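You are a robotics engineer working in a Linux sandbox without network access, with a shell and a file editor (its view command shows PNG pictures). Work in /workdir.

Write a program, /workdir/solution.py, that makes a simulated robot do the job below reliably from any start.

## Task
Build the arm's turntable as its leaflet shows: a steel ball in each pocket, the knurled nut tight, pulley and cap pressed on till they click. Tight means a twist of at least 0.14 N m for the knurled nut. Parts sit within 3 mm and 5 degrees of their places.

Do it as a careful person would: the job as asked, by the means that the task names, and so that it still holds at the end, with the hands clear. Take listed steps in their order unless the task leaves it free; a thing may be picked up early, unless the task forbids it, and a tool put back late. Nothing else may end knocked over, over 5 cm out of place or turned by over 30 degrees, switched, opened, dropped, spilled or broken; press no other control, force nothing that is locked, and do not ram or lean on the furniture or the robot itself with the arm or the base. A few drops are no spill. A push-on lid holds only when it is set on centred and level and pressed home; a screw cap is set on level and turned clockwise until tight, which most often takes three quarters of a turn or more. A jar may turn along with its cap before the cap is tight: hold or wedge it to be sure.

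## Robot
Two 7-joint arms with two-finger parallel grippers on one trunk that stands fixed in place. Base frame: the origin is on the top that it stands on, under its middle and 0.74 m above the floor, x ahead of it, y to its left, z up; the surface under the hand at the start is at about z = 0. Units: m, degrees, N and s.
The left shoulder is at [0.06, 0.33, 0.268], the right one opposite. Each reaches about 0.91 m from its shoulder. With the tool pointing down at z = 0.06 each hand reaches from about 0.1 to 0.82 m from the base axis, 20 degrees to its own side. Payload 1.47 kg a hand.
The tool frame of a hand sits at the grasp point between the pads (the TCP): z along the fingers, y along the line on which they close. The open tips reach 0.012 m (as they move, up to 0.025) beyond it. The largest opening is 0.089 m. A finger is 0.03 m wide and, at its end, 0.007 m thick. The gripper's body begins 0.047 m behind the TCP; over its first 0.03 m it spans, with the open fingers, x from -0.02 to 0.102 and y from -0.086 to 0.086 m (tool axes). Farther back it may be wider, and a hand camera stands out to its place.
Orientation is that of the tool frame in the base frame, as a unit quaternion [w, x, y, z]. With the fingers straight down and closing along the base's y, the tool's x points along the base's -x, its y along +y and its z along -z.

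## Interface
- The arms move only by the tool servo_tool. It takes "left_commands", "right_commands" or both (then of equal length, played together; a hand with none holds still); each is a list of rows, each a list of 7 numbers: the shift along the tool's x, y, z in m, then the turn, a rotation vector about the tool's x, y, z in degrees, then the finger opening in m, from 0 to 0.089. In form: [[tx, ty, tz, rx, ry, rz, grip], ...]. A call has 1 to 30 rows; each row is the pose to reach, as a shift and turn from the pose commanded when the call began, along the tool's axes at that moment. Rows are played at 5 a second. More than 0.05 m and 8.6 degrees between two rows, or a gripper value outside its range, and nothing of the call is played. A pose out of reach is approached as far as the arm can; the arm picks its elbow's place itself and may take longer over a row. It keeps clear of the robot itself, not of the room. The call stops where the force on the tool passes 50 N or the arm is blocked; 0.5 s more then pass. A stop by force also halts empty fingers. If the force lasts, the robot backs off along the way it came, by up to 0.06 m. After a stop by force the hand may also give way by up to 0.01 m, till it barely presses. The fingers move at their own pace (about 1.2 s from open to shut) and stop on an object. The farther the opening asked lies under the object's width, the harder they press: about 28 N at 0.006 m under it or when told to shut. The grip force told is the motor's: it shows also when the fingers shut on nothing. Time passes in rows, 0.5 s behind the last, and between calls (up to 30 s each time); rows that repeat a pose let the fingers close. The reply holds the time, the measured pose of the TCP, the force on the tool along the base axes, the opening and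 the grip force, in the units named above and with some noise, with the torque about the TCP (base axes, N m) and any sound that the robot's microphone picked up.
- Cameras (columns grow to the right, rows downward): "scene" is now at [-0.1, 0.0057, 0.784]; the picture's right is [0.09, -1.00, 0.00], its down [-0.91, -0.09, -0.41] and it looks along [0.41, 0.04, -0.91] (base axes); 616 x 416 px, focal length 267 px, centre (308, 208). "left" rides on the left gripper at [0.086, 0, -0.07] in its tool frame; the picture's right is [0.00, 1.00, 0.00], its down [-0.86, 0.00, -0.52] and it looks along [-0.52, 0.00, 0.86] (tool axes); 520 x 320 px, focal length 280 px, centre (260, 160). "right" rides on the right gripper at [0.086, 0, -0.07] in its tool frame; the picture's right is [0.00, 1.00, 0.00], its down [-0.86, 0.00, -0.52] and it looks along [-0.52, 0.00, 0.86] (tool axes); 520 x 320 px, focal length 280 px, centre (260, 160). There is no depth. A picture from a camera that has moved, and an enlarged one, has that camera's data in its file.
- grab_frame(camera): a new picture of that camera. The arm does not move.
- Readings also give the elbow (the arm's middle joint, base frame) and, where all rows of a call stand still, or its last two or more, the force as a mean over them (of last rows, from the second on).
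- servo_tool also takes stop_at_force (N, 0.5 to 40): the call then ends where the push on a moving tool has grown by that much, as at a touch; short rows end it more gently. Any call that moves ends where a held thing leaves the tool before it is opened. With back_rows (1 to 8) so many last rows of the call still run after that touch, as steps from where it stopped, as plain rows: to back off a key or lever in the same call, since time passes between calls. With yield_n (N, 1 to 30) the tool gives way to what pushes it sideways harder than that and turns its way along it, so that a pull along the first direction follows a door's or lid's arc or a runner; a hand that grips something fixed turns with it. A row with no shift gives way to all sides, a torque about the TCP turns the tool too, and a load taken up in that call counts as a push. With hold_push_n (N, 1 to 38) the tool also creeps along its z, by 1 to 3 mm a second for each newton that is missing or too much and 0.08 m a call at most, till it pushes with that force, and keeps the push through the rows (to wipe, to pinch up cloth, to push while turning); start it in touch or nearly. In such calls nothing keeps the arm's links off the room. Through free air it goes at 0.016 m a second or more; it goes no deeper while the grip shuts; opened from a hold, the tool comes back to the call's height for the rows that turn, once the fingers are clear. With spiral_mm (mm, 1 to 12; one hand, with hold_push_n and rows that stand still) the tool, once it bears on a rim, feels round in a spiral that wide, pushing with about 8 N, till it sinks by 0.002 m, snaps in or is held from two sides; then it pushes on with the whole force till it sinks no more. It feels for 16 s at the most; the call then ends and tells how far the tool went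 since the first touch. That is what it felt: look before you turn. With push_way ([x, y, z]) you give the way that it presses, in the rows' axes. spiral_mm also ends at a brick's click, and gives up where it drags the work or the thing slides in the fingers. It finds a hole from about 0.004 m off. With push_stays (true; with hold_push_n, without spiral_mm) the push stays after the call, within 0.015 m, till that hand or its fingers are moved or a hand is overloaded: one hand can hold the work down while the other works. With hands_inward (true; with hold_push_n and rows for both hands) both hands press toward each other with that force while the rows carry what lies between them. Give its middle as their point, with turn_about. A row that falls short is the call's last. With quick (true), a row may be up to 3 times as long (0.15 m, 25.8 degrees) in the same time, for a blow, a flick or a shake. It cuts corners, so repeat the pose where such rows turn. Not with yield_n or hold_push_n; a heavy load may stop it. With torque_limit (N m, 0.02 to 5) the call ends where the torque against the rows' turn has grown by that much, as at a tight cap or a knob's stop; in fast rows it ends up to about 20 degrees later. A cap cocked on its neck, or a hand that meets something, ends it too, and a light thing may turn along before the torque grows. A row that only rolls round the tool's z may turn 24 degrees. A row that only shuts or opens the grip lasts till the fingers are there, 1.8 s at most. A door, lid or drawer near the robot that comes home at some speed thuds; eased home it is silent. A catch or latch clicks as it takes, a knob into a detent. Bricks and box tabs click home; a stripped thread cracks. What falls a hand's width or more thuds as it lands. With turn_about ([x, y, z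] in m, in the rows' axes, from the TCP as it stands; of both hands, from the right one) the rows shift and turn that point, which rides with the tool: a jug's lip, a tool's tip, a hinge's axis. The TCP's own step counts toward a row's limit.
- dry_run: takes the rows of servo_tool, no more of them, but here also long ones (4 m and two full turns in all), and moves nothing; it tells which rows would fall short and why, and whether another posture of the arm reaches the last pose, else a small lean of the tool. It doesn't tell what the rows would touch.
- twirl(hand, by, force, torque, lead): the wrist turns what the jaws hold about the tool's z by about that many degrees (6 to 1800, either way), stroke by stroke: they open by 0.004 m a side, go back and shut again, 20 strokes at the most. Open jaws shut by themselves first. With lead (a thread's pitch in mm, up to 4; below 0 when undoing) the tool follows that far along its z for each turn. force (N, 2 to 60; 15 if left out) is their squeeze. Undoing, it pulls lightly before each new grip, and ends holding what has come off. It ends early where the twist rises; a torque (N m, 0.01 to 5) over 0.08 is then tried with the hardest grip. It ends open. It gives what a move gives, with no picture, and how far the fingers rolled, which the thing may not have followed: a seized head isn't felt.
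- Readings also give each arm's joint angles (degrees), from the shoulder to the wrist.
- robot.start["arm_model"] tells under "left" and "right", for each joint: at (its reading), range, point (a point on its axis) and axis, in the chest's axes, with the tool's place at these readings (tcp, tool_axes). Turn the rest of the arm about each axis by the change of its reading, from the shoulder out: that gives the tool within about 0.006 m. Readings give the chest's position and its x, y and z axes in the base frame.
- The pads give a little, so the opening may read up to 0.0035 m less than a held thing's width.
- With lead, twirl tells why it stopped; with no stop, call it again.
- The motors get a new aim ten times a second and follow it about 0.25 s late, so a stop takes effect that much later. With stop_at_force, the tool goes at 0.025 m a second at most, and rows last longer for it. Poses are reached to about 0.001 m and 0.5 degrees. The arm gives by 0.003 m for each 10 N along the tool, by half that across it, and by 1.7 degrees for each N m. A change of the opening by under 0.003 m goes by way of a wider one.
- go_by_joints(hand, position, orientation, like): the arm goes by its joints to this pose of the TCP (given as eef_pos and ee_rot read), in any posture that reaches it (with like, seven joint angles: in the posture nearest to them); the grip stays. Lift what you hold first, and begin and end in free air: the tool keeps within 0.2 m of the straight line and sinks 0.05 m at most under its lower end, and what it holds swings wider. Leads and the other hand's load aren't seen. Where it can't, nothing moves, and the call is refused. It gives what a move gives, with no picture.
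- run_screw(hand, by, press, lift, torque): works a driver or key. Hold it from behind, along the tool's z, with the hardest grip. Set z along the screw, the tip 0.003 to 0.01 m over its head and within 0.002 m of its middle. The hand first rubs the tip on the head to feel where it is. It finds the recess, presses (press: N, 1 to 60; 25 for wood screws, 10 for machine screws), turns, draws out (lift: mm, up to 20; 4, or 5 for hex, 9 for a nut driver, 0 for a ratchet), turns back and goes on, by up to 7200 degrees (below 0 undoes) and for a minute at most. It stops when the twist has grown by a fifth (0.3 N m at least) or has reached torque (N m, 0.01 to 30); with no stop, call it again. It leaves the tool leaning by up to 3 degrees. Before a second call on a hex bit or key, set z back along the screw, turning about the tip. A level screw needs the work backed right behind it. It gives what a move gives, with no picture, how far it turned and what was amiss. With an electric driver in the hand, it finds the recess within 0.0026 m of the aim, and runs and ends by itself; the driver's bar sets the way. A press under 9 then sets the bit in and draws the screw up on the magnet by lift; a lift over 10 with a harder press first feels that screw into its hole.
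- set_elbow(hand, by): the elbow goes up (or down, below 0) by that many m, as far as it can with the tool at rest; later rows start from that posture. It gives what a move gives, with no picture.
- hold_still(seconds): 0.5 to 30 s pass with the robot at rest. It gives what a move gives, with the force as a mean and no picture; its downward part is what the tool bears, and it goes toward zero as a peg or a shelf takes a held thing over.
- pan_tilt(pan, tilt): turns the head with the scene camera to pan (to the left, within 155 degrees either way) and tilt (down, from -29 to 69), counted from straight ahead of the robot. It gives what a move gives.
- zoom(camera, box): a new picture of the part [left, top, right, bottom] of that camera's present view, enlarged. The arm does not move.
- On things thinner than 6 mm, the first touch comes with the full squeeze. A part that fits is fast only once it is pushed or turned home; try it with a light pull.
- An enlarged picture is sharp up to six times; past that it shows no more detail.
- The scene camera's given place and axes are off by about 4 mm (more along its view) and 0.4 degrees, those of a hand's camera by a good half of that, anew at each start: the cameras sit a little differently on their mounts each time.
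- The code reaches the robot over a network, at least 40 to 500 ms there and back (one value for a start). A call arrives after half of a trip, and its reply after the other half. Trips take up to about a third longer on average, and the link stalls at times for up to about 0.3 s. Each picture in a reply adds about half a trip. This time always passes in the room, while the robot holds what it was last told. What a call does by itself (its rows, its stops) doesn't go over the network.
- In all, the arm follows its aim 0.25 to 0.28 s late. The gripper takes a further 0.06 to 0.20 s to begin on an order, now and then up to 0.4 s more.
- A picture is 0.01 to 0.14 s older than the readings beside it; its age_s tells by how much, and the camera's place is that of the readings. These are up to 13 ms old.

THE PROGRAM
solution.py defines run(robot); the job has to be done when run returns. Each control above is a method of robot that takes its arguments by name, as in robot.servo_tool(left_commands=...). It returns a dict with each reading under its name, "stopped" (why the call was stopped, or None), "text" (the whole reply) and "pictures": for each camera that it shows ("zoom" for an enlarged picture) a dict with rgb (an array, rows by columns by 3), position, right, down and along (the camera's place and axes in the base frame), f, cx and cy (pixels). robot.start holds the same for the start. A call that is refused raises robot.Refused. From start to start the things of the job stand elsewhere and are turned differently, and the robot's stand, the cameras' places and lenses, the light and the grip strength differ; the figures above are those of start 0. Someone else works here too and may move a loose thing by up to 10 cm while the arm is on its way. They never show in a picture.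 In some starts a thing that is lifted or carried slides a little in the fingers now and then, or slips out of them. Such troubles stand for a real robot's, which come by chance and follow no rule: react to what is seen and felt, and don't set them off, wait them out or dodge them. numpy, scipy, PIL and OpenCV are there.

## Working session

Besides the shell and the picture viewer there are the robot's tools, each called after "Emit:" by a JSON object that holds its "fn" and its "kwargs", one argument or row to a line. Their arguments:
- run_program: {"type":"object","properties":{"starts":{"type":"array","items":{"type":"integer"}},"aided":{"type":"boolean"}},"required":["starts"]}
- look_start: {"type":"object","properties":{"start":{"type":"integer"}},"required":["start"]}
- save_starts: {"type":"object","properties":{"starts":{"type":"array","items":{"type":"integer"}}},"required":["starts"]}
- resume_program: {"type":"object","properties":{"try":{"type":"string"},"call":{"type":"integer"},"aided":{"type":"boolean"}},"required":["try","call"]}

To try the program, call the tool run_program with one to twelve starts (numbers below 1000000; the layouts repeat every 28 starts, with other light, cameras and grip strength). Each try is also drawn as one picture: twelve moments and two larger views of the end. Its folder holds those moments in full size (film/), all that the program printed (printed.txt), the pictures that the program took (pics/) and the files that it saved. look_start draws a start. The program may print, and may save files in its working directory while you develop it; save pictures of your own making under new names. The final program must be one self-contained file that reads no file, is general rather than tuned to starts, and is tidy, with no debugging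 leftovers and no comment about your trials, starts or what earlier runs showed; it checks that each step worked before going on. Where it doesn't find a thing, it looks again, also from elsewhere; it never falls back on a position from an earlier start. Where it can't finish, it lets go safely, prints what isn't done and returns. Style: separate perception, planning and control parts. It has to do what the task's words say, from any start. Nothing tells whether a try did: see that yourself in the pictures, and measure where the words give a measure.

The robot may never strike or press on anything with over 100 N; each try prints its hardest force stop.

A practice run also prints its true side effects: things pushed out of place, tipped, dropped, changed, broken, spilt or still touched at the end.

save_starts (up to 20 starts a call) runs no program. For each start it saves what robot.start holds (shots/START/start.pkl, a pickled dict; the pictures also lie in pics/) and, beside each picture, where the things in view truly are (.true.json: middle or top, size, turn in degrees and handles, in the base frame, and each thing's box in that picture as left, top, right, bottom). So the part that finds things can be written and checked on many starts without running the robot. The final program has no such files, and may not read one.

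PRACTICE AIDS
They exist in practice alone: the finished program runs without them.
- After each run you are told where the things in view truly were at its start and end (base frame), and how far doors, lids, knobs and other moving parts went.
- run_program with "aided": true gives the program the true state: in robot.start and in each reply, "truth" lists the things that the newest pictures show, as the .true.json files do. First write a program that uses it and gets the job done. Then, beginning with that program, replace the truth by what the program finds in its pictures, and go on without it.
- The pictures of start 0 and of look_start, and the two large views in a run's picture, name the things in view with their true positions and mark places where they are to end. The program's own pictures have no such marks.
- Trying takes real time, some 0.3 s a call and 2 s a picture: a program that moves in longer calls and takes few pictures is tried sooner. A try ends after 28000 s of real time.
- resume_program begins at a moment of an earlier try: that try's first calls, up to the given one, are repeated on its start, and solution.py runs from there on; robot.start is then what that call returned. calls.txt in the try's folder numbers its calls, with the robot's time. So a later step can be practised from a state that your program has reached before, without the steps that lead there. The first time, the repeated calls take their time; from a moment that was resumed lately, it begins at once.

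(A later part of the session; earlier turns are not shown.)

```bash
cd /workdir && cat src/30_perception.py
```

```text
# ---------------------------------------------------------------- perception

GREY_FROM_WOOD = np.array([-0.10, 0.19])   # step in (log R/G, log B/G) from the table's wood to neutral grey
HUES = {'red': (-27, 16, 0.25), 'orange': (-55, -28, 0.38), 'yellow': (-90, -58, 0.38),
        'blue': (110, 155, 0.38), 'green': (185, 235, 0.18)}   # range of hue, least strength


def log_colour(rgb):
    return np.log(rgb.astype(np.float32) + 6)


def chroma(logs):
    return logs[..., ::2] - logs[..., 1:2]


def commonest_chroma(rgb):
    """The tint of the table, in a picture that is mostly of the table."""
    logs = log_colour(cv2.blur(rgb, (5, 5))[::3, ::3]).reshape(-1, 3)
    tints = chroma(logs)
    tints = tints[(logs[:, 1] > np.log(70)) & (tints[:, 0] - tints[:, 1] > 0.36)]
    centre = np.median(tints, 0)
    for width in (0.15, 0.08, 0.04, 0.04):
        centre = np.average(tints, 0, 1e-9 + np.exp(-0.5 * (norm(tints - centre) / width) ** 2))
    return centre


def colour_maps(rgb, wood):
    """For each colour name, how far each pixel is of that colour (0 to 1); under 'light', its log brightness."""
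    logs = log_colour(cv2.GaussianBlur(rgb, (0, 0), 0.7))
    tint = chroma(logs) - (wood + GREY_FROM_WOOD).astype(np.float32)
    strength, hue = norm(tint), np.degrees(np.arctan2(tint[..., 1], tint[..., 0]))
    greyness = 1 + tint @ GREY_FROM_WOOD / (GREY_FROM_WOOD @ GREY_FROM_WOOD)
    maps = {}
    for name, (low, high, least) in HUES.items():
        beside = abs((hue - (low + high) / 2 + 180) % 360 - 180) - (high - low) / 2
        maps[name] = ramp(beside, 4, -4) * ramp(strength, least, 1.45 * least)
    woody = ramp(norm(tint + GREY_FROM_WOOD), 0.15, 0.1)
    lit = logs[..., 1][woody > 0.9]
    maps['light'] = logs[..., 1] - (np.percentile(lit, 60) if lit.size > 0.05 * woody.size else np.log(150))
    maps['dark'] = ramp(maps['light'], -0.55, -0.8) * ramp(strength, 0.4, 0.28)
    maps['pale'] = ramp(maps['light'], -0.75, -0.5) * ramp(greyness, 0.42, 0.66) * ramp(strength, 0.24, 0.16)
    maps['wood'] = woody * ramp(maps['light'], -1.1, -0.8)
    maps['table'] = np.maximum(maps['wood'], maps['green'])
    return {name: values.astype(np.float32) for name, values in maps.items()}


class View:
    """A picture, the pose that it was taken from, and the pixels that the robot does not hide."""

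    def __init__(self, picture, wood):
        self.rgb = np.ascontiguousarray(picture['rgb'], np.uint8)
        self.focal, self.centre = picture['f'], np.array([picture['cx'], picture['cy']]) - 0.5
        axes = np.array([picture['right'], picture['down'], picture['along']]).T
        self.told = self.pose = Pose(np.array(picture['position']), from_rotvec(to_rotvec(axes)))
        self.clear = np.ones(self.rgb.shape[:2], np.float32)
        self.logs = cv2.GaussianBlur(log_colour(self.rgb), (0, 0), 0.8)
        self.colours = colour_maps(self.rgb, wood)

    def project(self, points, pose=None):
        local = (pose or self.pose).local(points)
        return self.centre + self.focal * local[..., :2] / np.maximum(local[..., 2:], 1e-3)

    def pixel_size(self, point):
        return self.pose.local(point)[2] / self.focal

    def without(self, solids):
        """This view with convex solids masked out, each given by its corner points."""
        view = copy(self)
        view.clear = self.clear.copy()
        for corners in solids:
            ahead = corners[self.pose.local(corners)[:, 2] > 0.01]
            if len(ahead):
                cv2.fillConvexPoly(view.clear, cv2.convexHull(self.project(ahead).astype(np.int32)), 0.0)
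        return view

    def against_anything(self, part):
        """This view with all that lacks a part's main colour counted as the table."""
        view = copy(self)
        view.colours = {**self.colours, 'table': 1 - self.colours[part.patches[0][0]]}
        return view

    @staticmethod
    def sample(image, pixels):
        """Values of an image at pixels (rows, columns, 2); 0 outside it."""
        return cv2.remap(image, pixels.astype(np.float32), None, cv2.INTER_LINEAR)

    def sees(self, points):
        return self.sample(self.clear, self.project(np.reshape(points, (1, -1, 3))))[0] > 0.99

    def colour_map(self, colour):
        return 1 - self.colours[colour[4:]] if colour.startswith('not ') else self.colours[colour]

    def mean(self, colour, points):
        """The mean of a colour map over those of the points that show."""
        pixels = self.project(np.reshape(points, (1, -1, 3)))
        clear = self.sample(self.clear, pixels)
        return float(np.sum(self.sample(self.colour_map(colour), pixels) * clear) / max(clear.sum(), 1))


class Overhead:
    """A square grid over the table on which a view is seen as from straight above."""

    def __init__(self, view, centre, half, step=None):
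        self.view = view
        self.step = step or max(0.001, 0.8 * view.pixel_size(centre), half / 250)
        ticks = np.arange(-half, half, self.step)
        self.points = np.stack(np.meshgrid(centre[0] + ticks, centre[1] + ticks, [centre[2]], indexing='ij'), -1)[:, :, 0]
        self.pixels = {}

    def image(self, source, height):
        if height not in self.pixels:
            self.pixels[height] = self.view.project(self.points + height * UP)
        return self.view.sample(source, self.pixels[height])

    def ring_mean(self, colour, ring):
        """The mean of a colour map over a ring round each grid point, and the share of the ring that shows."""
        inner, outer, height = mm(*ring)
        reach = int(outer / self.step) + 1
        radii = np.hypot(*np.mgrid[-reach:reach + 1, -reach:reach + 1])
        kernel = ramp(radii - inner / self.step, -0.5, 0.5) * ramp(outer / self.step - radii, -0.5, 0.5)
        kernel = (kernel / kernel.sum()).astype(np.float32)
        total, seen = (cv2.filter2D(self.image(image, height), -1, kernel, borderType=cv2.BORDER_CONSTANT)
                       for image in (self.view.colour_map(colour) * self.view.clear, self.view.clear))
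        return total / np.maximum(seen, 0.05), seen

    def likeness(self, part):
        """How much each grid point looks like the foot of a part (0 to 1)."""
        score = 1.0
        for colour, ring in part.patches:
            mean, shown = self.ring_mean(colour, ring)
            plenty = ramp(mean, 0.55, 0.9) if colour.startswith('not ') else ramp(mean, 0.35, 0.75)
            score = score * (0.8 * plenty + 0.2 * np.clip(mean, 0, 1)) * ramp(shown, 0.4, 0.85 - 4 * part.radius)
        if part.contrast:
            lighter, darker, by = part.contrast
            excess = self.ring_mean('light', lighter)[0] - self.ring_mean('light', darker)[0] - by
            score = score * (0.9 * ramp(excess, -0.12, 0.05) + 0.1 * ramp(excess, 0, 0.6))
        return score.astype(np.float32)


@dataclass(eq=False)
class Thing:
    """A part found lying somewhere, and what has been tried on it."""
    part: Part
    foot: np.ndarray
    score: float = 1.0
    stray: bool = False   # it has fallen, and may lie on other things
    doubts: int = 0
    tried_yaws: list = field(default_factory=list)
    tried_arms: list = field(default_factory=list)

    @property
    def belief(self):
        return self.score - 0.12 * self.doubts


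def detect(view, centre, half, parts, least=0.55):
    """The parts that a view shows standing in a square round centre, at its height."""
    overhead, peaks, things = Overhead(view, centre, half + max(part.radius for part in parts) + 0.01), [], []
    for part in parts:
        score = overhead.likeness(part)
        smooth = cv2.GaussianBlur(score, (0, 0), max(0.6, 0.001 / overhead.step))
        highest = ndimage.maximum_filter(smooth, 2 * int(part.radius / overhead.step) + 1)
        peaks += [Thing(part, overhead.points[i, j].copy(), float(score[i, j]))
                  for i, j in np.argwhere((smooth >= highest) & (score > least))]
    for peak in sorted(peaks, key=lambda thing: -thing.score - 10 * thing.part.radius):
        if all(apart(peak.foot, other.foot) > 0.75 * (peak.part.radius + other.part.radius)
               or (peak.part is TRAY_RING) != (other.part is TRAY_RING) for other in things):
            things.append(peak)
    return [thing for thing in things if np.all(abs(thing.foot - centre) <= half)]


def detect_at_any_height(views, centre, part):
    """The places near a centre, at whatever height, where several views agree on a part; the likeliest first."""
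    views, step = [view.against_anything(part) for view in views], max(0.001, part.radius / 25)
    heights, scores = np.arange(-0.008, 0.11, 0.004), []
    for height in heights:
        overheads = [Overhead(view, at_height(centre, height), 0.09 + 2 * part.radius, step) for view in views]
        scores.append(np.mean([overhead.likeness(part) for overhead in overheads], 0))
    scores, things = ndimage.gaussian_filter(np.array(scores), 0.7), []
    peaks = (scores >= ndimage.maximum_filter(scores, (9, 13, 13))) & (scores > 0.45)
    for peak in np.argwhere(peaks):
        low, high = np.maximum(peak - (4, 6, 6), 0), peak + (5, 7, 7)
        around = scores[tuple(map(slice, low, high))]
        level, row, column = low + ndimage.center_of_mass(np.maximum(around - 0.75 * scores[tuple(peak)], 0))
        foot = at_height(overheads[0].points[0, 0], heights[0]) + (step * row, step * column, 0.004 * level)
        things.append(Thing(part, foot, float(scores[tuple(peak)])))
    return sorted(things, key=lambda thing: -thing.score)


def on_tray(view, thing):
    return view.mean('green', thing.foot + circle(thing.part.radius + 0.006, TRAY_TOP, round_angles(24))) > 0.4


def seen_higher(eye, thing, height):
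    """The foot that a thing has if it looks the same from a camera, but stands at another height."""
    sight = eye - thing.foot - thing.part.height * (0.5 if thing.part is BALL else 0.8) * UP
    return thing.foot + (height - thing.foot[2]) * sight / sight[2]


def height_on_tray(part, measured):
    """The likeliest height of a part's foot on the tray: only the washer lies anyhow across its rings."""
    if part is WASHER:
        return float(np.clip(measured, TRAY_TOP, TRAY_RING.height))
    return TRAY_RING.height if measured > TRAY_RING.height and part is not BALL else TRAY_TOP


class Outline:
    """The edges of a part at a guessed pose, and how sharp the picture is across each of their points."""

    def __init__(self, view, part, pose, reach):
        eye = pose.local(view.pose.position)
        if part is BALL:
            pose = self.facing(pose.place([0, 0, part.radius]), view.pose.position, part.radius)
        angles = round_angles(96)
        rings = [(radius, np.where(circle(1, 0, angles) @ eye > radius, near, far)) for radius, far, near in part.edges]
        self.points, beside = (pose.place(np.concatenate([circle(radius, z, angles + step) for radius, z in rings]))
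                               for step in (0, 1e-3))
        self.pixels = view.project(self.points)
        self.across = unit(view.project(beside) - self.pixels)[:, ::-1] * [1, -1]
        self.pixel = view.pixel_size(pose.position)
        self.offsets = np.arange(-int(2.4 * reach / self.pixel) - 12, int(2.4 * reach / self.pixel) + 13) / 2
        lines = self.pixels[:, None] + self.across[:, None] * self.offsets[:, None]
        self.shown = ndimage.minimum_filter1d(view.sample(view.clear, lines), 9, axis=1) > 0.99
        profile = 0.5 * view.sample(view.colours[part.hue], lines)[..., None] if part.hue else view.sample(view.logs, lines)
        self.change = 2 * norm(ndimage.gaussian_filter1d(profile, 1.5, axis=1, order=1))

    @staticmethod
    def facing(centre, eye, radius):
        """The pose in which a ball's equator is its outline."""
        sight = unit(eye - centre)
        side = unit(np.cross([1.0, 0.0, 0.0], sight))
        return Pose(centre - radius * sight, np.stack([np.cross(side, sight), side, sight], 1))

    def sharpness(self):
        """Edge strength (0 to 1) along each line across the outline, less that of the surroundings."""
        strength = self.change / (self.change + 0.04)
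        narrow, wide = (ndimage.gaussian_filter1d(strength, max(2 * width / self.pixel, least), axis=1)
                        for width, least in ((0.0002, 0.7), (0.001, 6)))
        return (narrow - wide) * self.shown

    def strongest(self):
        """The points that show a clear edge nearby: their places, the edges' pixels, and the ways across."""
        change = self.change * self.shown * np.exp(-0.5 * (self.offsets / 3) ** 2)
        rows, best = np.arange(len(change)), change[:, 1:-1].argmax(1) + 1
        before, peak, after = (self.change[rows, best + k] for k in (-1, 0, 1))
        offset = self.offsets[best] + np.clip((before - after) / (2 * (before - 2 * peak + after) - 1e-9), -1, 1) / 2
        clear = self.shown[rows, best] & (change[rows, best] > 0.5 * np.median(peak))
        return self.points[clear], (self.pixels + self.across * offset[:, None])[clear], self.across[clear]


def fit(view, part, pose, reach):
    """Slide a part's outline sideways onto the picture's edges: the best pose, and how well it agrees (0 to about 1)."""
    def gains(points, across, ways):
        return np.stack([dot(view.project(points + 1e-4 * way) - view.project(points), across) / 1e-4 for way in ways])

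    for span in (reach, reach / 2, max(reach / 8, 0.0004)):
        outline = Outline(view, part, pose, max(span, 0.002))
        ticks = np.linspace(-span, span, 31)
        shifts = np.stack(np.meshgrid(ticks, ticks), -1).reshape(-1, 2)
        columns = 2 * (shifts @ gains(outline.points, outline.across, pose.axes.T[:2]) - outline.offsets[0])
        rows = np.broadcast_to(np.arange(len(outline.points)), columns.shape)
        scores = view.sample(outline.sharpness().astype(np.float32), np.stack([columns, rows], -1)).sum(1)
        pose = pose.shifted(pose.axes[:, :2] @ shifts[scores.argmax()])
    shown = outline.shown[:, len(outline.offsets) // 2]
    support = float(4 * scores.max() / max(shown.sum(), 0.4 * len(shown)))
    if part.hue and support > 0.3:
        points, pixels, across = Outline(view, part, pose, 0.001).strongest()
        outward = unit(pose.local(points) * [1, 1, 0]) @ pose.axes.T
        slopes = gains(points, across, [*pose.axes.T[:2], outward]) / 1000
        misses = dot(pixels - view.project(points), across)
        solved = least_squares(lambda x: np.append(x @ slopes - misses, x), np.zeros(3), loss='soft_l1', f_scale=0.5)
        pose = pose.shifted(pose.axes[:, :2] @ solved.x[:2] / 1000)
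    return pose, support


def fit_at_any_distance(view, part, pose):
    """As fit, for a camera whose place is known only roughly."""
    sight = unit(pose.position - view.pose.position)
    fits = [fit(view, part, pose.shifted(depth * sight), 0.014) for depth in np.linspace(-0.015, 0.015, 11)]
    return max(fits, key=lambda result: result[1])


def height_on_spindle(views, part, centre):
    """The height at which a part shows on the spindle, or None."""
    heights = np.arange(part.seat, max(BASE.height, part.seat + 0.008) + 0.001, 0.002)
    supports = [np.mean([fit(view, part, Pose(at_height(centre, height)), 0.001)[1] for view in views])
                for height in heights]
    return heights[np.argmax(supports)] if max(supports) > part.crisp * (2 if part.hue else 1) else None


def triangulate(part, sightings, guess):
    """The foot of a part from (camera position, fitted foot) pairs, held weakly to a guessed height."""
    lift = 0.5 * part.height * UP
    matrix, vector = 1e-3 * np.outer(UP, UP), 1e-3 * (guess[2] + lift[2]) * UP
    for eye, foot in sightings:
        sight = unit(foot + lift - eye)
        square = np.eye(3) - np.outer(sight, sight)
        matrix, vector = matrix + square, vector + square @ eye
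    return np.linalg.solve(matrix, vector) - lift


def calibrate(views, feet):
    """From views of the base's white ring: the camera's error on its mount, the base's foot, and the misfit in pixels."""
    edges = [Outline(view, BASE, Pose(foot), 0.001).strongest() for view, foot in zip(views, feet)]

    def misfits(x):
        error = Pose(x[:3], from_rotvec(x[3:6]))
        return np.concatenate([dot(view.project(points - foot + x[6:], view.told @ error) - pixels, across)
                               for view, foot, (points, pixels, across) in zip(views, feet, edges)])

    def with_priors(x):
        return np.concatenate([misfits(x), x[:3] / 0.003, x[3:6] / 0.006, x[8:] / 0.003])

    start = np.concatenate([np.zeros(6), np.mean(feet, 0)])
    x = least_squares(with_priors, least_squares(with_priors, start, x_scale=1e-3).x,
                      loss='soft_l1', f_scale=0.5, x_scale=1e-3).x
    return Pose(x[:3], from_rotvec(x[3:6])), x[6:], float(np.median(abs(misfits(x))))


def pocket_angles(view, foot, earlier=None):
    """The directions of the cage's pockets; with earlier ones given, in their order."""
    angles = round_angles(180)
    pixels = view.project(foot + circle(np.linspace(0.045, 0.059, 8)[:, None], 0.0215, angles))
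    clear, gap = view.sample(view.clear, pixels), view.sample(view.colour_map('not orange'), pixels)
    wave = np.sum(clear * (gap - np.average(gap, weights=clear + 1e-9)) * np.exp(1j * POCKETS * angles))
    first = 0.0 if earlier is None else earlier[0]
    return first + np.angle(wave * np.exp(-1j * POCKETS * first)) / POCKETS + round_angles(POCKETS)


def holds_ball(view, pocket):
    """Whether a pocket shows a ball, which is lighter than the cage round it; None where it is hidden."""
    middle = pocket + BALL.radius * UP
    facing = Outline.facing(middle, view.pose.position, BALL.radius)
    face = facing.place(circle(np.array([[0.002], [0.0045], [0.007]]), BALL.radius, round_angles(16)))
    if view.sees(face).mean() < 0.8:
        return None
    cage = view.mean('light', pocket + circle(0.0135, CAGE.body[0, 1], round_angles(24)))
    return view.mean('light', face) > cage + 0.15 and view.mean('not orange', face) > 0.5


def backdrop_front(view, rows):
    """For each y, the x at which a leaflet stands; else a limit for the wall, or a near one where that is hidden."""
    xs = np.arange(0.44, 0.85, 0.004)
    pixels = view.project(np.stack(np.meshgrid(xs, rows, [0.0]), -1)[:, :, 0])
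    hidden = view.sample(view.clear, pixels) < 0.5
    paper, covered, blue = (view.sample(view.colour_map(colour), pixels) for colour in ('pale', 'not wood', 'blue'))

    def beyond(values, count):
        return ndimage.uniform_filter1d(values, count, axis=1, origin=-(count // 2), mode='nearest')

    begins = (paper > 0.5) & (beyond(np.maximum(covered, hidden), 24) > 0.85) & (beyond(blue, 6) < 0.4) & ~hidden
    feet = xs[begins.argmax(1)][begins[:, xs < 0.62].any(1)]
    wall = 0.18 + (np.median(feet) if len(feet) else 0.5)
    begins |= (hidden & (xs > wall - 0.15)) | (xs > wall)
    return ndimage.median_filter(ndimage.grey_opening(xs[begins.argmax(1)], 3), 7)
```

```bash
cd /workdir && cat src/40_planning.py src/50_control.py
```

```text
# ---------------------------------------------------------------- planning

CAMERA_MOUNT = Pose(np.array([0.0857, 0.0, -0.0695]),
                    Rotation.from_euler('YZ', [-31.13, 90], degrees=True).as_matrix())
WIDEST = 0.089
FINGER_CORNER = 0.014
HOVER = 0.11
YAWS = np.arange(0, 360, 15)
BACKDROP_ROWS = np.arange(-1.2, 1.2, 0.02)
BACKDROP_LEAN = np.radians(30)
ROBOT_CYLINDERS = np.array([   # x, y, radius, top: the mast and the arms' columns
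    (0.0, 0.0, 0.05, 0.06), (0.05, 0.0, 0.032, 0.11), (-0.01, 0.0, 0.035, 0.25), (-0.045, 0.0, 0.04, 0.5),
    (-0.085, 0.0, 0.045, 0.85), (0.06, 0.33, 0.07, 0.03), (0.06, -0.33, 0.07, 0.03),
    (0.06, 0.33, 0.06, 0.34), (0.06, -0.33, 0.06, 0.34)])
MAST_CYLINDERS = ROBOT_CYLINDERS[:5]


class Kinematics:
    """Forward and closed-form inverse kinematics of one arm; angles in radians."""

    def __init__(self, model, chest):
        self.axes = unit(model['axis'])
        self.points = np.array(model['point']) + chest
        self.low, self.high = np.radians(model['range']).T
        turns, shifts = self.links(-np.radians(model['at']))
        self.axes = turned(turns, self.axes)
        self.points = turned(turns, self.points) + shifts
        told = Pose(np.array(model['tcp']) + chest, from_rotvec(to_rotvec(np.array(model['tool_axes']).T)))
        self.tool = Pose(shifts[6], turns[6]) @ told
        self.shoulder = self.points[1]

    def links(self, q):
        """Turn (..., 7, 3, 3) and shift (..., 7, 3) of each link from its zero place."""
        turn, shift, turns, shifts = np.eye(3), np.zeros(3), [], []
        for i in range(7):
            joint = rotation(self.axes[i], q[..., i])
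            shift = shift + turned(turn, self.points[i] - joint @ self.points[i])
            turn = turn @ joint
            turns.append(turn)
            shifts.append(shift)
        return np.stack(turns, -3), np.stack(shifts, -2)

    def forward(self, q):
        turns, shifts = self.links(q)
        return Pose(shifts[6], turns[6]) @ self.tool

    def joints(self, q):
        """The places (..., 4, 3) of the shoulder, the elbow and the two wrist joints."""
        turns, shifts = self.links(q)
        return (turned(turns, self.points) + shifts)[..., [1, 3, 4, 6], :]

    def inverse(self, pose):
        """All postures (n, 7) that reach a pose, sampled along the last joint."""
        a, shoulder, elbow, wrist = self.axes, self.shoulder, self.points[3], self.points[4]
        q7 = np.tile(np.arange(self.low[6], self.high[6], np.radians(3)), 4)
        swing_side = np.repeat([1, -1, 1, -1], len(q7) // 4)
        lift_side = np.repeat([1, 1, -1, -1], len(q7) // 4)
        hand = pose @ self.tool.inverse()
        link6 = hand.axes @ rotation(a[6], -q7)
        reach = hand.place(self.points[6]) + link6 @ (wrist - self.points[6]) - shoulder
        upper, fore = shoulder - elbow, wrist - elbow
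        bend = (upper @ upper + fore @ fore - dot(reach, reach)) / (2 * norm(upper) * norm(fore))
        q4 = angle_about(a[3], fore, upper) % (2 * np.pi) - np.arccos(np.clip(bend, -1, 1))
        joint4 = rotation(a[3], q4)
        line, straight = unit(reach), unit(joint4 @ fore - upper)
        pivot = unit(np.cross(straight, line))
        aim = rotation(pivot, angle_about(pivot, straight, line))
        axis5, axis6 = turned(aim, joint4 @ a[4]), link6 @ a[5]
        fixed = dot(line, axis5) * dot(line, axis6)
        cosine, sine = dot(axis5, axis6) - fixed, dot(np.cross(line, axis5), axis6)
        lean = -fixed / np.maximum(np.hypot(cosine, sine), 1e-9)
        link3 = rotation(line, np.arctan2(sine, cosine) + swing_side * np.arccos(np.clip(lean, -1, 1))) @ aim
        axis2 = unit(np.cross(a[0], link3 @ a[2])) * lift_side[:, None]
        q1 = angle_about(a[0], a[1], axis2)
        q2 = angle_about(axis2, rotation(a[0], q1) @ a[2], link3 @ a[2])
        q3 = angle_about(link3 @ a[2], axis2, link3 @ a[1])
        link4 = link3 @ joint4
        q5 = angle_about(link4 @ a[4], link4 @ a[5], axis6)
        q6 = angle_about(axis6, link4 @ a[4], link6 @ a[4])
        q = np.stack([q1, q2, q3, q4, q5, q6, q7], -1)
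        return q[(abs(bend) < 1) & (abs(lean) < 1) & np.all((q > self.low) & (q < self.high), -1)]

    def posture(self, pose, near):
        """The easiest posture for a pose, with the elbow up and the wrist not flipped, and its cost; inf if none."""
        q = self.inverse(pose)
        q = q[(abs(q[:, 2]) < 1.9) & (abs(q[:, 4]) < 1.9) & (q[:, 5] > 0.05)]
        if not len(q):
            return None, np.inf
        joints = self.joints(q)
        swing = dot(joints[:, 1] - self.shoulder, unit(np.cross(UP, joints[:, 3] - self.shoulder)))
        cost = 0.3 * (q[:, 2] ** 2 + q[:, 4] ** 2) + 20 * swing ** 2 + 0.25 * abs(q - near).max(1)
        cost += np.sum(ramp(np.minimum(q - self.low, self.high - q), 0.3, 0.0) ** 2, 1) * 3
        links = joints[:, :-1] + np.linspace(0, 1, 6)[:, None, None, None] * np.diff(joints, axis=1)
        cost += 3 * ramp(q[:, 3], 0.7, 0.2) + 10 * ramp(cylinder_gap(links, MAST_CYLINDERS).min((0, 2)), 0.12, 0.05)
        gripper = pose.place([[0.0, 0.0, 0.0], [0.05, 0.0, -0.06], [0.0, 0.0, -0.2]])
        cost += 6 * ramp(apart(gripper, self.shoulder * [1, -1, 1]).min(), 0.23, 0.17)
        return q[cost.argmin()], float(cost.min())

    def resting(self, place, near):
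        """The posture that has the hand upright at a place, with its last joint in the middle of its range."""
        return self.posture(Pose(place, hand_axes(self.bearing(place) + 180)), near)[0]

    def bearing(self, point):
        """The direction from the shoulder to a point, in degrees."""
        return np.degrees(np.arctan2(*(point - self.shoulder)[1::-1]))


def fingertip(opening):
    """How far the fingertips, which swing on their links, reach beyond the TCP."""
    return np.sqrt(0.055 ** 2 - (opening / 2 - 0.009035) ** 2) - 0.02974


def hand_boxes(opening):
    """The gripper as (corner, opposite corner, spacing of test points, comfortable gap), in the tool frame."""
    y, z = opening / 2, fingertip(opening)
    finger = [((-0.015, y, z - 0.012), (0.015, y + 0.007, z), 0.004, 0.004),
              ((-0.016, y, z - 0.04), (0.016, y + 0.007, z - 0.012), 0.009, 0.006),
              ((-0.009, y + 0.007, z - 0.04), (0.009, y + 0.014, z - 0.006), 0.008, 0.004),
              ((-0.012, y + 0.002, z - 0.045), (0.012, y + 0.028, z - 0.032), 0.012, 0.008),
              ((-0.012, y + 0.002, z - 0.065), (0.012, y + 0.05, z - 0.045), 0.012, 0.012)]
    return [(np.multiply(low, (1, side, 1)), np.multiply(high, (1, side, 1)), spacing, gap)
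            for side in (1, -1) for low, high, spacing, gap in finger] + [
        (np.array([-0.02, -0.086, -0.077]), np.array([0.102, 0.086, -0.047]), 0.016, 0.015),
        (np.array([-0.04, -0.04, -0.25]), np.array([0.04, 0.04, -0.1]), 0.04, 0.03)]


def hand_points(opening):
    """Test points on the gripper, each with the gap that is comfortable for it."""
    rows = []
    for low, high, spacing, gap in hand_boxes(opening):
        ticks = (np.linspace(a, b, int(np.ceil(abs(b - a) / spacing)) + 1) for a, b in zip(low, high))
        rows += [(*point, gap) for point in product(*ticks)]
    return np.array(rows)


def part_solids(part, pose, margin=0.001):
    """The corner points of each cylinder of a part."""
    return [pose.place(circle(radius + margin, np.array([[0], [top + margin]]), round_angles(20)).reshape(-1, 3))
            for radius, top in part.body]


def part_cylinders(part, foot):
    return [(foot[0], foot[1], radius, foot[2] + top) for radius, top in part.body]


def cylinder_gap(points, cylinders):
    """Distance from each point to the nearest of upright cylinders (x, y, radius, top); below 0 inside one."""
    beside = np.hypot(points[..., :1] - cylinders[:, 0], points[..., 1:2] - cylinders[:, 1]) - cylinders[:, 2]
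    above = points[..., 2:] - cylinders[:, 3]
    return np.where((beside > 0) & (above > 0), np.hypot(beside, above), np.maximum(beside, above)).min(-1)


@dataclass
class Obstacles:
    """Upright cylinders, the table, and the backdrop that leans back from a line on the table."""
    cylinders: np.ndarray
    front: np.ndarray

    def crowding(self, pose, points):
        """0 where the test points have room at a pose, 1 where one touches, more where it is inside something."""
        places, comfort = pose.place(points[:, :3]), points[:, 3]
        near = self.cylinders[apart(self.cylinders, pose.position) < self.cylinders[:, 2] + 0.2]
        gaps = places[:, 2] + 0.002
        if len(near):
            gaps = np.minimum(gaps, cylinder_gap(places, near))
        front = np.interp(places[:, 1], BACKDROP_ROWS, ndimage.minimum_filter1d(self.front, 3))
        behind = (front - places[:, 0]) * np.cos(BACKDROP_LEAN) + places[:, 2] * np.sin(BACKDROP_LEAN)
        behind = np.minimum(behind, self.front.max() - places[:, 0])
        return max(0.0, np.max(1 - gaps / comfort), np.max(1 - behind / np.maximum(2 * comfort, 0.015)))


@dataclass(frozen=True, eq=False)
class Grip:
    """How a part sits in a hand: the hand's pitch with the part upright, and the part's middle in the tool frame."""
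    part: Part
    pitch: float
    middle: np.ndarray

    def hand(self, foot, yaw):
        """The pose of the hand that has the part's foot at a place."""
        axes = hand_axes(yaw, self.pitch)
        return Pose(foot + self.part.height / 2 * UP - axes @ self.middle, axes)

    def held(self, hand):
        """The pose of the part in a hand."""
        axes = hand.axes @ hand_axes(0, self.pitch).T
        return Pose(hand.place(self.middle) - self.part.height / 2 * axes[:, 2], axes)

    def seen_at(self, foot, hand):
        """This grip with the part where it was seen to be."""
        return replace(self, middle=hand.local(foot + self.part.height / 2 * self.held(hand).axes[:, 2]))

    def points(self):
        """Test points on the hand and on the underside of what it holds."""
        rim = circle(self.part.radius * np.array([[0.3], [0.65], [1]]), 0, round_angles(24)).reshape(-1, 3)
        rim = self.held(Pose(np.zeros(3))).place(rim)
        return np.vstack([hand_points(self.part.width), np.column_stack([rim, np.full(len(rim), 0.012)])])


def grips(part):
    """Ways to grip a part, with their costs: upright, off centre, or pitched with a corner of the fingers."""
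    ways = [(0, 0.0, 0.0), (0, 0.008, 0.5), (0, -0.008, 0.5)]
    corner = 0.011 if part is WASHER else 0.008
    ways += [(pitch, np.sign(pitch) * corner, cost) for pitch, cost in ((12, 0.9), (-12, 0.9), (21, 1.4), (-21, 1.4), (30, 2.2))]
    for pitch, along, cost in ways:
        if part is NUT and (pitch or along):
            cost += 2.0
        lowest = abs(np.sin(np.radians(pitch))) * (FINGER_CORNER - abs(along)) + max(part.tips - 0.002, 0)
        up = hand_axes(0, pitch)[2]
        crossing = np.array([along, 0.0, fingertip(part.width)])
        yield Grip(part, pitch, crossing + (part.height / 2 - max(part.tips, lowest)) * up), cost


def approach_opening(part):
    return part.width + (0.006 if part is WASHER else 0.01)


@dataclass
class Choice:
    """A pose of a hand that is on offer, and what the planner found out about it."""
    pose: Pose
    cost: float
    yaw: float = 0.0
    grip: Grip = None
    crowding: float = None
    posture: np.ndarray = None


def ranked(kinematics, joints, choices, points, obstacles, backed=0.0):
    """The choices in reach, best first by room and posture. With backed, the posture is for a pose that far back."""
    queue = sorted((choice.cost, number, choice) for number, choice in enumerate(choices))
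    while queue:
        _, number, choice = heappop(queue)
        if choice.posture is not None:
            yield choice
            continue
        if choice.crowding is None:
            choice.crowding = obstacles.crowding(choice.pose, points)
            choice.cost += 3 * choice.crowding ** 2 + 6 * (choice.crowding > 1)
        else:
            choice.posture, effort = kinematics.posture(choice.pose, joints)
            if backed and effort < np.inf:
                choice.posture, effort_behind = kinematics.posture(choice.pose.backed(backed), joints)
                effort = max(effort, effort_behind)
            choice.cost += effort
        if choice.cost < 30:
            heappush(queue, (choice.cost, number, choice))


def degrees_apart(a, b, period=360):
    return abs((a - b + period / 2) % period - period / 2)


def grasp_choices(thing):
    for (grip, cost), yaw in product(grips(thing.part), YAWS):
        tries = sum(degrees_apart(yaw, tried, 180) < 25 for tried in thing.tried_yaws)
        yield Choice(grip.hand(thing.foot, yaw), cost + 2 * tries, yaw, grip)


def placing_choices(grip, foot):
    """Poses that set a held part down; a ball can be turned any way."""
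    for pitch, yaw in product((0, 12, 24) if grip.part is BALL else (grip.pitch,), YAWS):
        way = replace(grip, pitch=pitch)
        yield Choice(way.hand(foot, yaw), pitch / 15, yaw, way)


def viewing_choices(target, distance, wished_yaw=None, wished_pitch=0):
    """Poses from which the camera sees a target clear of the fingers."""
    sight = np.array([-np.sin(np.radians(20)), 0.0, np.cos(np.radians(20))])
    for pitch, yaw in product((-15, 0, 15), YAWS):
        axes = hand_axes(yaw, pitch)
        cost = abs(pitch - wished_pitch) / 15 + (0 if wished_yaw is None else degrees_apart(yaw, wished_yaw) / 25)
        yield Choice(Pose(target - axes @ (CAMERA_MOUNT.position + distance * sight), axes), cost, yaw)


def joint_route(kinematics, start, goal, points, obstacles, depth=3):
    """Postures to go through, so that straight moves of the joints neither stray, sink far, nor hit anything."""
    poses = [kinematics.forward(start + share * (goal - start)) for share in np.linspace(0, 1, 21)]
    crowding = [obstacles.crowding(pose, points) for pose in poses]
    places = np.array([pose.position for pose in poses])
    sinking = min(places[0, 2], places[-1, 2]) - places[:, 2].min()
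    via = None
    if depth and (max(crowding) > max(0.05, crowding[0], crowding[-1]) or sinking > 0.025):
        into_the_open = [np.clip(0.36 - places[10, 0], -0.08, 0.08), 0, max(0.06, sinking + 0.05)]
        via, _ = kinematics.posture(poses[10].shifted(into_the_open), (start + goal) / 2)
    if via is None and depth and norm(places - np.linspace(places[0], places[-1], 21)).max() > 0.15:
        via = (start + goal) / 2
    if via is None:
        return [goal]
    return (joint_route(kinematics, start, via, points, obstacles, depth - 1)
            + joint_route(kinematics, via, goal, points, obstacles, depth - 1))


def carrying_routes(kinematics, start, goal, points, obstacles):
    """Clear routes of poses, as low as may be, that turn the wrist the way its joint allows."""
    (yaw, pitch), (goal_yaw, goal_pitch) = yaw_and_pitch(start.axes), yaw_and_pitch(goal.axes)
    bearing, goal_bearing = kinematics.bearing(start.position), kinematics.bearing(goal.position)
< truncated lines 300-365 >
...hings = [thing for thing in self.things if thing is not but] + (self.assembled() if turntable else [])
        cylinders = [cylinder for thing in things for cylinder in part_cylinders(thing.part, thing.foot)]
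        return Obstacles(np.array([*ROBOT_CYLINDERS, *cylinders]), self.front)

    def fixed_solids(self):
        """The corner points of what hides loose parts: the turntable, the mast and the columns."""
        solids = [solid for thing in self.assembled() for solid in part_solids(thing.part, Pose(thing.foot), 0.003)]
        return solids + [[x, y, 0] + circle(radius, np.array([[0], [min(top, 0.3)]]), round_angles(16)).reshape(-1, 3)
                         for x, y, radius, top in ROBOT_CYLINDERS]

    def note(self, view, centre, half, close):
        """Take in the loose parts that a view shows. A close view also overrules what was seen before."""
        view = view.without(self.fixed_solids())
        found = detect(view, at_height(centre, 0), half, [part for part in ORDER if part not in self.mounted] + [TRAY_RING])
        earlier = [old for old in self.things if not old.stray]
        in_plain_sight = [old for old in earlier if close and np.all(abs(old.foot - centre)[:2] < half - 0.005)
                          and view.sees(old.foot + circle(old.part.radius + 0.008, 0, round_angles(12))).mean() > 0.7]
        for thing in found:
            if thing.part is not TRAY_RING and on_tray(view, thing):
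                thing.foot = seen_higher(view.pose.position, thing, TRAY_TOP)
            there = [old for old in earlier if apart(old.foot, thing.foot) < thing.part.radius + 0.005
                     and (old.part is TRAY_RING) == (thing.part is TRAY_RING)]
            same = min((old for old in there if old.part is thing.part), default=None,
                       key=lambda old: apart(old.foot, thing.foot))
            if same:
                earlier.remove(same)
                same.foot = thing.foot if close or thing.score > same.score else same.foot
                same.score = thing.score if same in in_plain_sight else max(same.score, thing.score)
            elif all(old in in_plain_sight or old.score < thing.score for old in there):
                self.things.append(thing)
        self.things = [thing for thing in self.things if thing not in earlier or thing not in in_plain_sight]
        self.looks.append((view.sees(self.cells()) & np.all(abs(self.cells() - centre)[:, :2] < half, 1)) * (1 + close))

    def doubt(self, thing):
        """Put a thing at the back of the queue, and remember to look at it again."""
        thing.doubts += 1
        self.lost.append(thing)

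    def next_lead(self, part, stray):
        """Take the latest thing of a kind off the list of those to be looked for."""
        lead = next((thing for thing in reversed(self.lost) if thing.part is part and thing.stray == stray), None)
        self.lost = [thing for thing in self.lost if thing is not lead]
        return lead

    def candidates(self, part, least):
        """The things that are believed to be of a kind, the least troublesome first."""
        def trouble(thing):
            return 4 * ramp(thing.belief, 0.9, 0.5) + apart(thing.foot, self.turntable) + 0.5 * len(thing.tried_arms) - thing.stray
        return sorted((thing for thing in self.things if thing.part is part and thing.belief >= least), key=trouble)

    def cells(self, spacing=0.05):
        """A grid over the work area."""
        return np.array([(x, self.turntable[1] + y, 0.0)
                         for x, y in product(np.arange(0.05, 0.61, spacing), np.arange(-0.45, 0.46, spacing))])

    def least_seen(self):
        """The middle of the patch of the work area that has been looked at least."""
        cells = self.cells()
        unseen = 0.3 ** sum(self.looks, np.zeros(len(cells))) * (cylinder_gap(cells, ROBOT_CYLINDERS) > 0.01)
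        unseen *= (apart(cells, self.turntable) > 0.08) * (cells[:, 0] < np.interp(cells[:, 1], BACKDROP_ROWS, self.front))
        unseen *= ramp(apart(cells, self.turntable), 0.7, 0.3)
        return cells[np.argmax((apart(cells[:, None], cells) < 0.13) @ unseen)]

    def free_spots(self, view, part):
        """The places with room for a part and the fingers: where a view shows bare table, or a part was taken from."""
        cylinders = self.obstacles().cylinders
        patch = circle((part.radius + 0.012) * np.array([[0.3], [0.65], [1]]), 0, round_angles(20)).reshape(-1, 3)
        bare = [spot for spot in self.cells(0.025) if cylinder_gap(spot, cylinders) > part.radius + 0.025
                and view.sees(spot + patch).all() and view.mean('wood', spot + patch) > 0.93]
        vacated = [thing.foot for thing in self.taken if thing.foot[2] == 0 and thing.part.radius >= part.radius
                   and cylinder_gap(thing.foot, cylinders) > part.radius]
        return bare, vacated


# ---------------------------------------------------------------- control

class Mishap(Exception):
    """A step did not come off, and may be tried again."""


class Refusal(Mishap):
    """The robot would not make a move."""


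class Stuck(Exception):
    """The job cannot be finished."""


def zoom_box(camera, pose, target, radius):
    """The part of a camera's picture that shows a ball of that radius round a target."""
    size = np.array(camera['rgb'].shape[1::-1])
    local = pose.local(target)
    middle = np.array([camera['cx'], camera['cy']]) + camera['f'] * local[:2] / local[2]
    half = size * np.clip(camera['f'] * radius / local[2] / size[1], 0.085, 0.5)
    middle = np.clip(middle, half, size - half)
    return [int(round(edge)) for edge in (*(middle - half), *(middle + half))]


class Arm:
    """One arm with its gripper and camera. Its poses are in the frame that its camera has measured."""

    def __init__(self, robot, side):
        self.robot, self.side, self.readings = robot, side, robot.start
        self.kinematics = Kinematics(robot.start['arm_model'][side], np.array(robot.start['chest position']))
        self.lens = robot.start['pictures'][side]
        self.wood = None
        self.camera_error, self.frame_error, self.reading_error = Pose(np.zeros(3)), np.zeros(3), np.zeros(3)
        self.aim, self.grip_order = self.read_pose(), WIDEST
        self.holding, self.parked, self.calibrated, self.sounds = None, False, False, ''

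    def call(self, control, **arguments):
        try:
            self.readings = getattr(self.robot, control)(**arguments)
        except self.robot.Refused as refusal:
            raise Refusal(f'the {self.side} arm refused: {refusal}') from refusal
        self.sounds += str(self.readings.get('heard') or '')
        self.parked = False

    def read(self, name):
        return np.array(self.readings[f'{self.side}_{name}'])

    def read_pose(self):
        w, x, y, z = self.read('ee_rot')
        return Pose(self.read('eef_pos'), Rotation.from_quat([x, y, z, w]).as_matrix())

    @property
    def pose(self):
        return self.read_pose().shifted(-self.reading_error)

    @property
    def joints(self):
        return np.radians(self.read('joint angles'))

    @property
    def opening(self):
        return float(self.read('opening'))

    def reluctance(self):
        """The cost of using this arm rather than the other."""
        return 0.7 * self.parked + 6 * (not self.calibrated)

    def points(self):
        return self.holding.points() if self.holding else hand_points(self.opening)

    def rows(self, poses, step):
        """The commanded pose of each row of a move through poses."""
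        aims = [self.aim]
        for pose in poses:
            last, goal = aims[-1], pose.shifted(self.reading_error)
            count = int(max(norm(goal.position - last.position) / step, last.turn_to(goal) / 8.3)) + 1
            aims += [last.toward(goal, k / count) for k in range(1, count + 1)]
        return aims[1:]

    def commands(self, aims):
        rows = [[*self.aim.local(aim.position), *np.degrees(to_rotvec(self.aim.axes.T @ aim.axes)), self.grip_order]
                for aim in aims]
        return {f'{self.side}_commands': np.array(rows).tolist()}

    def reaches(self, poses):
        aims = self.rows(poses, 0.06)
        return 'fall short' not in self.robot.dry_run(**self.commands(aims[::-len(aims) // 30][::-1]))['text']

    def play(self, aims, **options):
        """Play rows, and keep track of the commanded pose that the next rows count from; tells if all went well."""
        for first in range(0, len(aims), 30):
            batch = aims[first:first + 30]
            self.call('servo_tool', **self.commands(batch), **options)
            reached = self.read_pose()
            arrived = norm(reached.position - batch[-1].position) < 0.004 and reached.turn_to(batch[-1]) < 3
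            if self.readings['stopped'] or not arrived or 'hold_push_n' in options:
                self.aim = reached
                return False
            self.aim = batch[-1].toward(reached, 0.25)
        return True

    def move(self, *poses, step=0.035):
        """Move through free air."""
        for _ in range(2):
            aims = self.rows(poses, step)
            if self.play(aims + aims[-1:]):
                return
            if self.readings['stopped'] or norm(self.pose.position - poses[-1].position) > 0.02:
                break
            poses = poses[-1:]
        raise Mishap(f"the {self.side} hand did not get there ({self.readings['stopped'] or 'out of reach'})")

    def feel_to(self, pose, force, step=0.004):
        """Move until a touch; tells whether there was one."""
        return not self.play(self.rows([pose], step), stop_at_force=force)

    def push_down(self, force, seconds=1.0, **options):
        way = self.aim.axes.T @ -UP
        self.play([self.aim] * int(5 * seconds), hold_push_n=force, push_way=way.tolist(), **options)

    def set_fingers(self, opening):
        self.grip_order = float(np.clip(opening, 0, WIDEST))
        self.call('servo_tool', **self.commands([self.aim]))

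    def grips(self, part):
        return -0.0045 < self.opening - part.width < 0.003

    def go_by_joints(self, goal, obstacles):
        for posture in joint_route(self.kinematics, self.joints, goal, self.points(), obstacles):
            pose = self.kinematics.forward(posture)
            x, y, z, w = Rotation.from_matrix(pose.axes).as_quat().tolist()
            self.call('go_by_joints', hand=self.side, position=pose.position.tolist(), orientation=[w, x, y, z],
                      like=np.degrees(posture).tolist())
            self.aim = self.read_pose() if self.readings['stopped'] else pose
            if self.readings['stopped']:
                raise Mishap(f"the {self.side} arm was stopped ({self.readings['stopped']})")

    def travel(self, posture, obstacles):
        """Go to a posture at a safe height: directly, or else by way of the open space before the shoulder."""
        if self.pose.position[2] < 0.125:
            self.move(Pose(at_height(self.pose.position, 0.135), self.pose.axes))
        try:
            self.go_by_joints(posture, obstacles)
        except Refusal:
            open_space = self.kinematics.shoulder * [1, 0.6, 1] + [0.32, 0, 0.05]
            self.go_by_joints(self.kinematics.resting(open_space, posture), obstacles)
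            self.go_by_joints(posture, obstacles)

    def carry(self, goals, obstacles):
        """Carry the held part to the first of some poses that it can be got to, low and straight if possible."""
        goals = [goal for goal in goals if obstacles.crowding(goal, self.points()) < 0.8]
        for goal in goals:
            for route in carrying_routes(self.kinematics, self.pose, goal, self.points(), obstacles):
                if self.reaches(route):
                    self.move(*route, step=0.02)
                    return goal
        for goal in goals:
            posture, _ = self.kinematics.posture(goal.raised(0.07), self.joints)
            if posture is not None:
                self.travel(posture, obstacles)
                self.move(goal)
                return goal
        raise Mishap(f'the {self.side} hand cannot carry it there')

    def twirl(self, **options):
        self.call('twirl', hand=self.side, **options)
        self.aim, self.grip_order = self.read_pose(), min(self.opening, WIDEST)
        return self.readings['text']

    def best(self, choices, points, obstacles, backed=0.0):
        return next(ranked(self.kinematics, self.joints, choices, points, obstacles, backed), None)

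    def look(self, target=None, radius=0.0):
        """A view from the hand, enlarged on a target if one is given, with the fingers masked out."""
        if target is None or self.wood is None:
            picture = self.robot.grab_frame(camera=self.side)['pictures'][self.side]
            self.wood = commonest_chroma(picture['rgb']) if self.wood is None else self.wood
        if target is not None:
            box = zoom_box(self.lens, self.pose @ CAMERA_MOUNT, target, radius)
            picture = self.robot.zoom(camera=self.side, box=box)['pictures']['zoom']
        view = View(picture, self.wood)
        view.pose = (view.told @ self.camera_error).shifted(-self.frame_error)
        hand = (view.told @ CAMERA_MOUNT.inverse()).shifted(-self.frame_error)
        self.reading_error = self.read('eef_pos') - hand.position
        fingers = [hand.place(list(product(*zip(low, high)))) for low, high, *_ in hand_boxes(self.opening)[:-2]]
        return view.without(fingers)

    def held_solids(self):
        return part_solids(self.holding.part, self.holding.held(self.pose), 0.003) if self.holding else []

    def solids(self):
        """The corner points of the arm's links, its gripper and its load."""
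        places = [at_height(self.kinematics.shoulder, 0), *self.kinematics.joints(self.joints), self.pose.position]
        cube = 0.055 * np.array(list(product((-1, 1), repeat=3)))
        return [np.vstack([a + cube, b + cube]) for a, b in zip(places, places[1:])] + self.held_solids()


class Head:
    """The scene camera, which starts out aimed at the work."""

    def __init__(self, robot, arms):
        self.robot, self.arms, self.lens = robot, arms, robot.start['pictures']['scene']
        rows, columns = self.lens['rgb'].shape[:2]
        self.wood = commonest_chroma(self.lens['rgb'][rows // 4:3 * rows // 4, columns // 4:3 * columns // 4])
        self.pose, self.frame_error = View(self.lens, self.wood).pose, np.zeros(3)

    def aim(self):
        return self.pose.position - self.pose.axes[:, 2] * self.pose.position[2] / self.pose.axes[2, 2]

    def look(self, target, radius):
        box = zoom_box(self.lens, self.pose, target, radius)
        view = View(self.robot.zoom(camera='scene', box=box)['pictures']['zoom'], self.wood)
        view.pose = view.told.shifted(-self.frame_error)
        return view.without([solid for arm in self.arms for solid in arm.solids()])
```

```bash
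cd /workdir && sed -n 295,370p src/40_planning.py
```

```text
def carrying_routes(kinematics, start, goal, points, obstacles):
    """Clear routes of poses, as low as may be, that turn the wrist the way its joint allows."""
    (yaw, pitch), (goal_yaw, goal_pitch) = yaw_and_pitch(start.axes), yaw_and_pitch(goal.axes)
    bearing, goal_bearing = kinematics.bearing(start.position), kinematics.bearing(goal.position)
    turn = (goal_yaw - goal_bearing) % 360 - (yaw - bearing) % 360 + goal_bearing - bearing
    if degrees_apart(yaw, goal_yaw) < 20:
        turn = (goal_yaw - yaw + 180) % 360 - 180
    bearable = np.clip(max(obstacles.crowding(end, points) for end in (start, goal)), 0.05, 0.6)
    lowest = min(start.position[2], goal.position[2])
    for bulge, lift in ((0.0, 0.0), (0.08, 0.0), (0.16, 0.0), (-0.08, 0.0), (0.0, 0.09), (0.16, 0.09)):
        length = apart(start.position, goal.position) + 2 * abs(bulge)
        route = []
        for share in np.linspace(0, 1, int(max(length / 0.02, abs(turn) / 5, abs(goal_pitch - pitch) / 4)) + 2):
            place = at_height(start.toward(goal, share).position, 0) + [bulge * np.sin(np.pi * share), 0, 0]
            done = ramp(share, 0.2, 0.8) if bulge else share
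            pose = Pose(place, hand_axes(yaw + done * turn, pitch + done * (goal_pitch - pitch)))
            raised = (pose.raised(z) for z in np.arange(lowest + lift, 0.3, 0.012))
            route.append(next((pose for pose in raised if obstacles.crowding(pose, points) <= bearable), None))
            if route[-1] is None:
                break
        else:
            heights = ndimage.maximum_filter1d([pose.position[2] for pose in route], 3)
            yield [Pose(at_height(pose.position, z), pose.axes) for pose, z in zip(route, heights)] + [goal]


class Bench:
    """What is known of the table: the loose parts, the backdrop, and the turntable with what is on it."""

    def __init__(self, middle):
        self.turntable, self.mounted = middle, []
        self.pockets, self.filled = None, np.zeros(POCKETS, bool)
        self.things, self.lost, self.taken = [], [], []
        self.front = np.full(len(BACKDROP_ROWS), 0.65)
        self.looks = []

    def seat(self, part):
        return self.turntable + part.seat * UP

    def pocket(self, index):
        return self.turntable + circle(POCKET_CIRCLE, BALL.seat, self.pockets[index])

    def landmark(self):
        """The large part by which the turntable is best seen."""
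        return next((part for part in (PLATTER, CAGE) if part in self.mounted), BASE)

    def assembled(self):
        balls = [Thing(BALL, self.pocket(index)) for index in np.flatnonzero(self.filled)]
        return [Thing(part, self.seat(part)) for part in self.mounted if part is not BALL] + balls

    def top(self):
        return max(thing.foot[2] + thing.part.height for thing in self.assembled())

    def settle(self, thing):
        """A part seen at a rough height, set on the surface that it seems to lie on; None if it cannot be there."""
        part, foot = thing.part, thing.foot
        others = self.assembled() + [other for other in self.things if other.belief > 0.8 and not other.stray]
        solid = np.array([cylinder for other in others for cylinder in part_cylinders(other.part, other.foot)
                          if part.radius < 0.02 or cylinder[2] > 0.06])
        if cylinder_gap(foot + part.height / 2 * UP, solid) < 0.25 * part.height:
            return None
        if part is BALL and (apart(foot, self.turntable) < 0.028 or foot[2] > 0.035
                             or min(apart(foot, self.pocket(index)) for index in range(POCKETS)) < 0.009):
            return None
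        tops = np.append(0.0, solid[apart(solid, foot) < solid[:, 2] + part.radius, 3])
        nearest = tops[abs(tops - foot[2]).argmin()]
        height = nearest if abs(nearest - foot[2]) < 0.004 or len(tops) == 1 else foot[2]
        return Thing(part, at_height(foot, height), stray=height > 0)

    def obstacles(self, but=None, turntable=True):
        things = [thing for thing in self.things if thing is not but] + (self.assembled() if turntable else [])
        cylinders = [cylinder for thing in things for cylinder in part_cylinders(thing.part, thing.foot)]
        return Obstacles(np.array([*ROBOT_CYLINDERS, *cylinders]), self.front)

    def fixed_solids(self):
        """The corner points of what hides loose parts: the turntable, the mast and the columns."""
```

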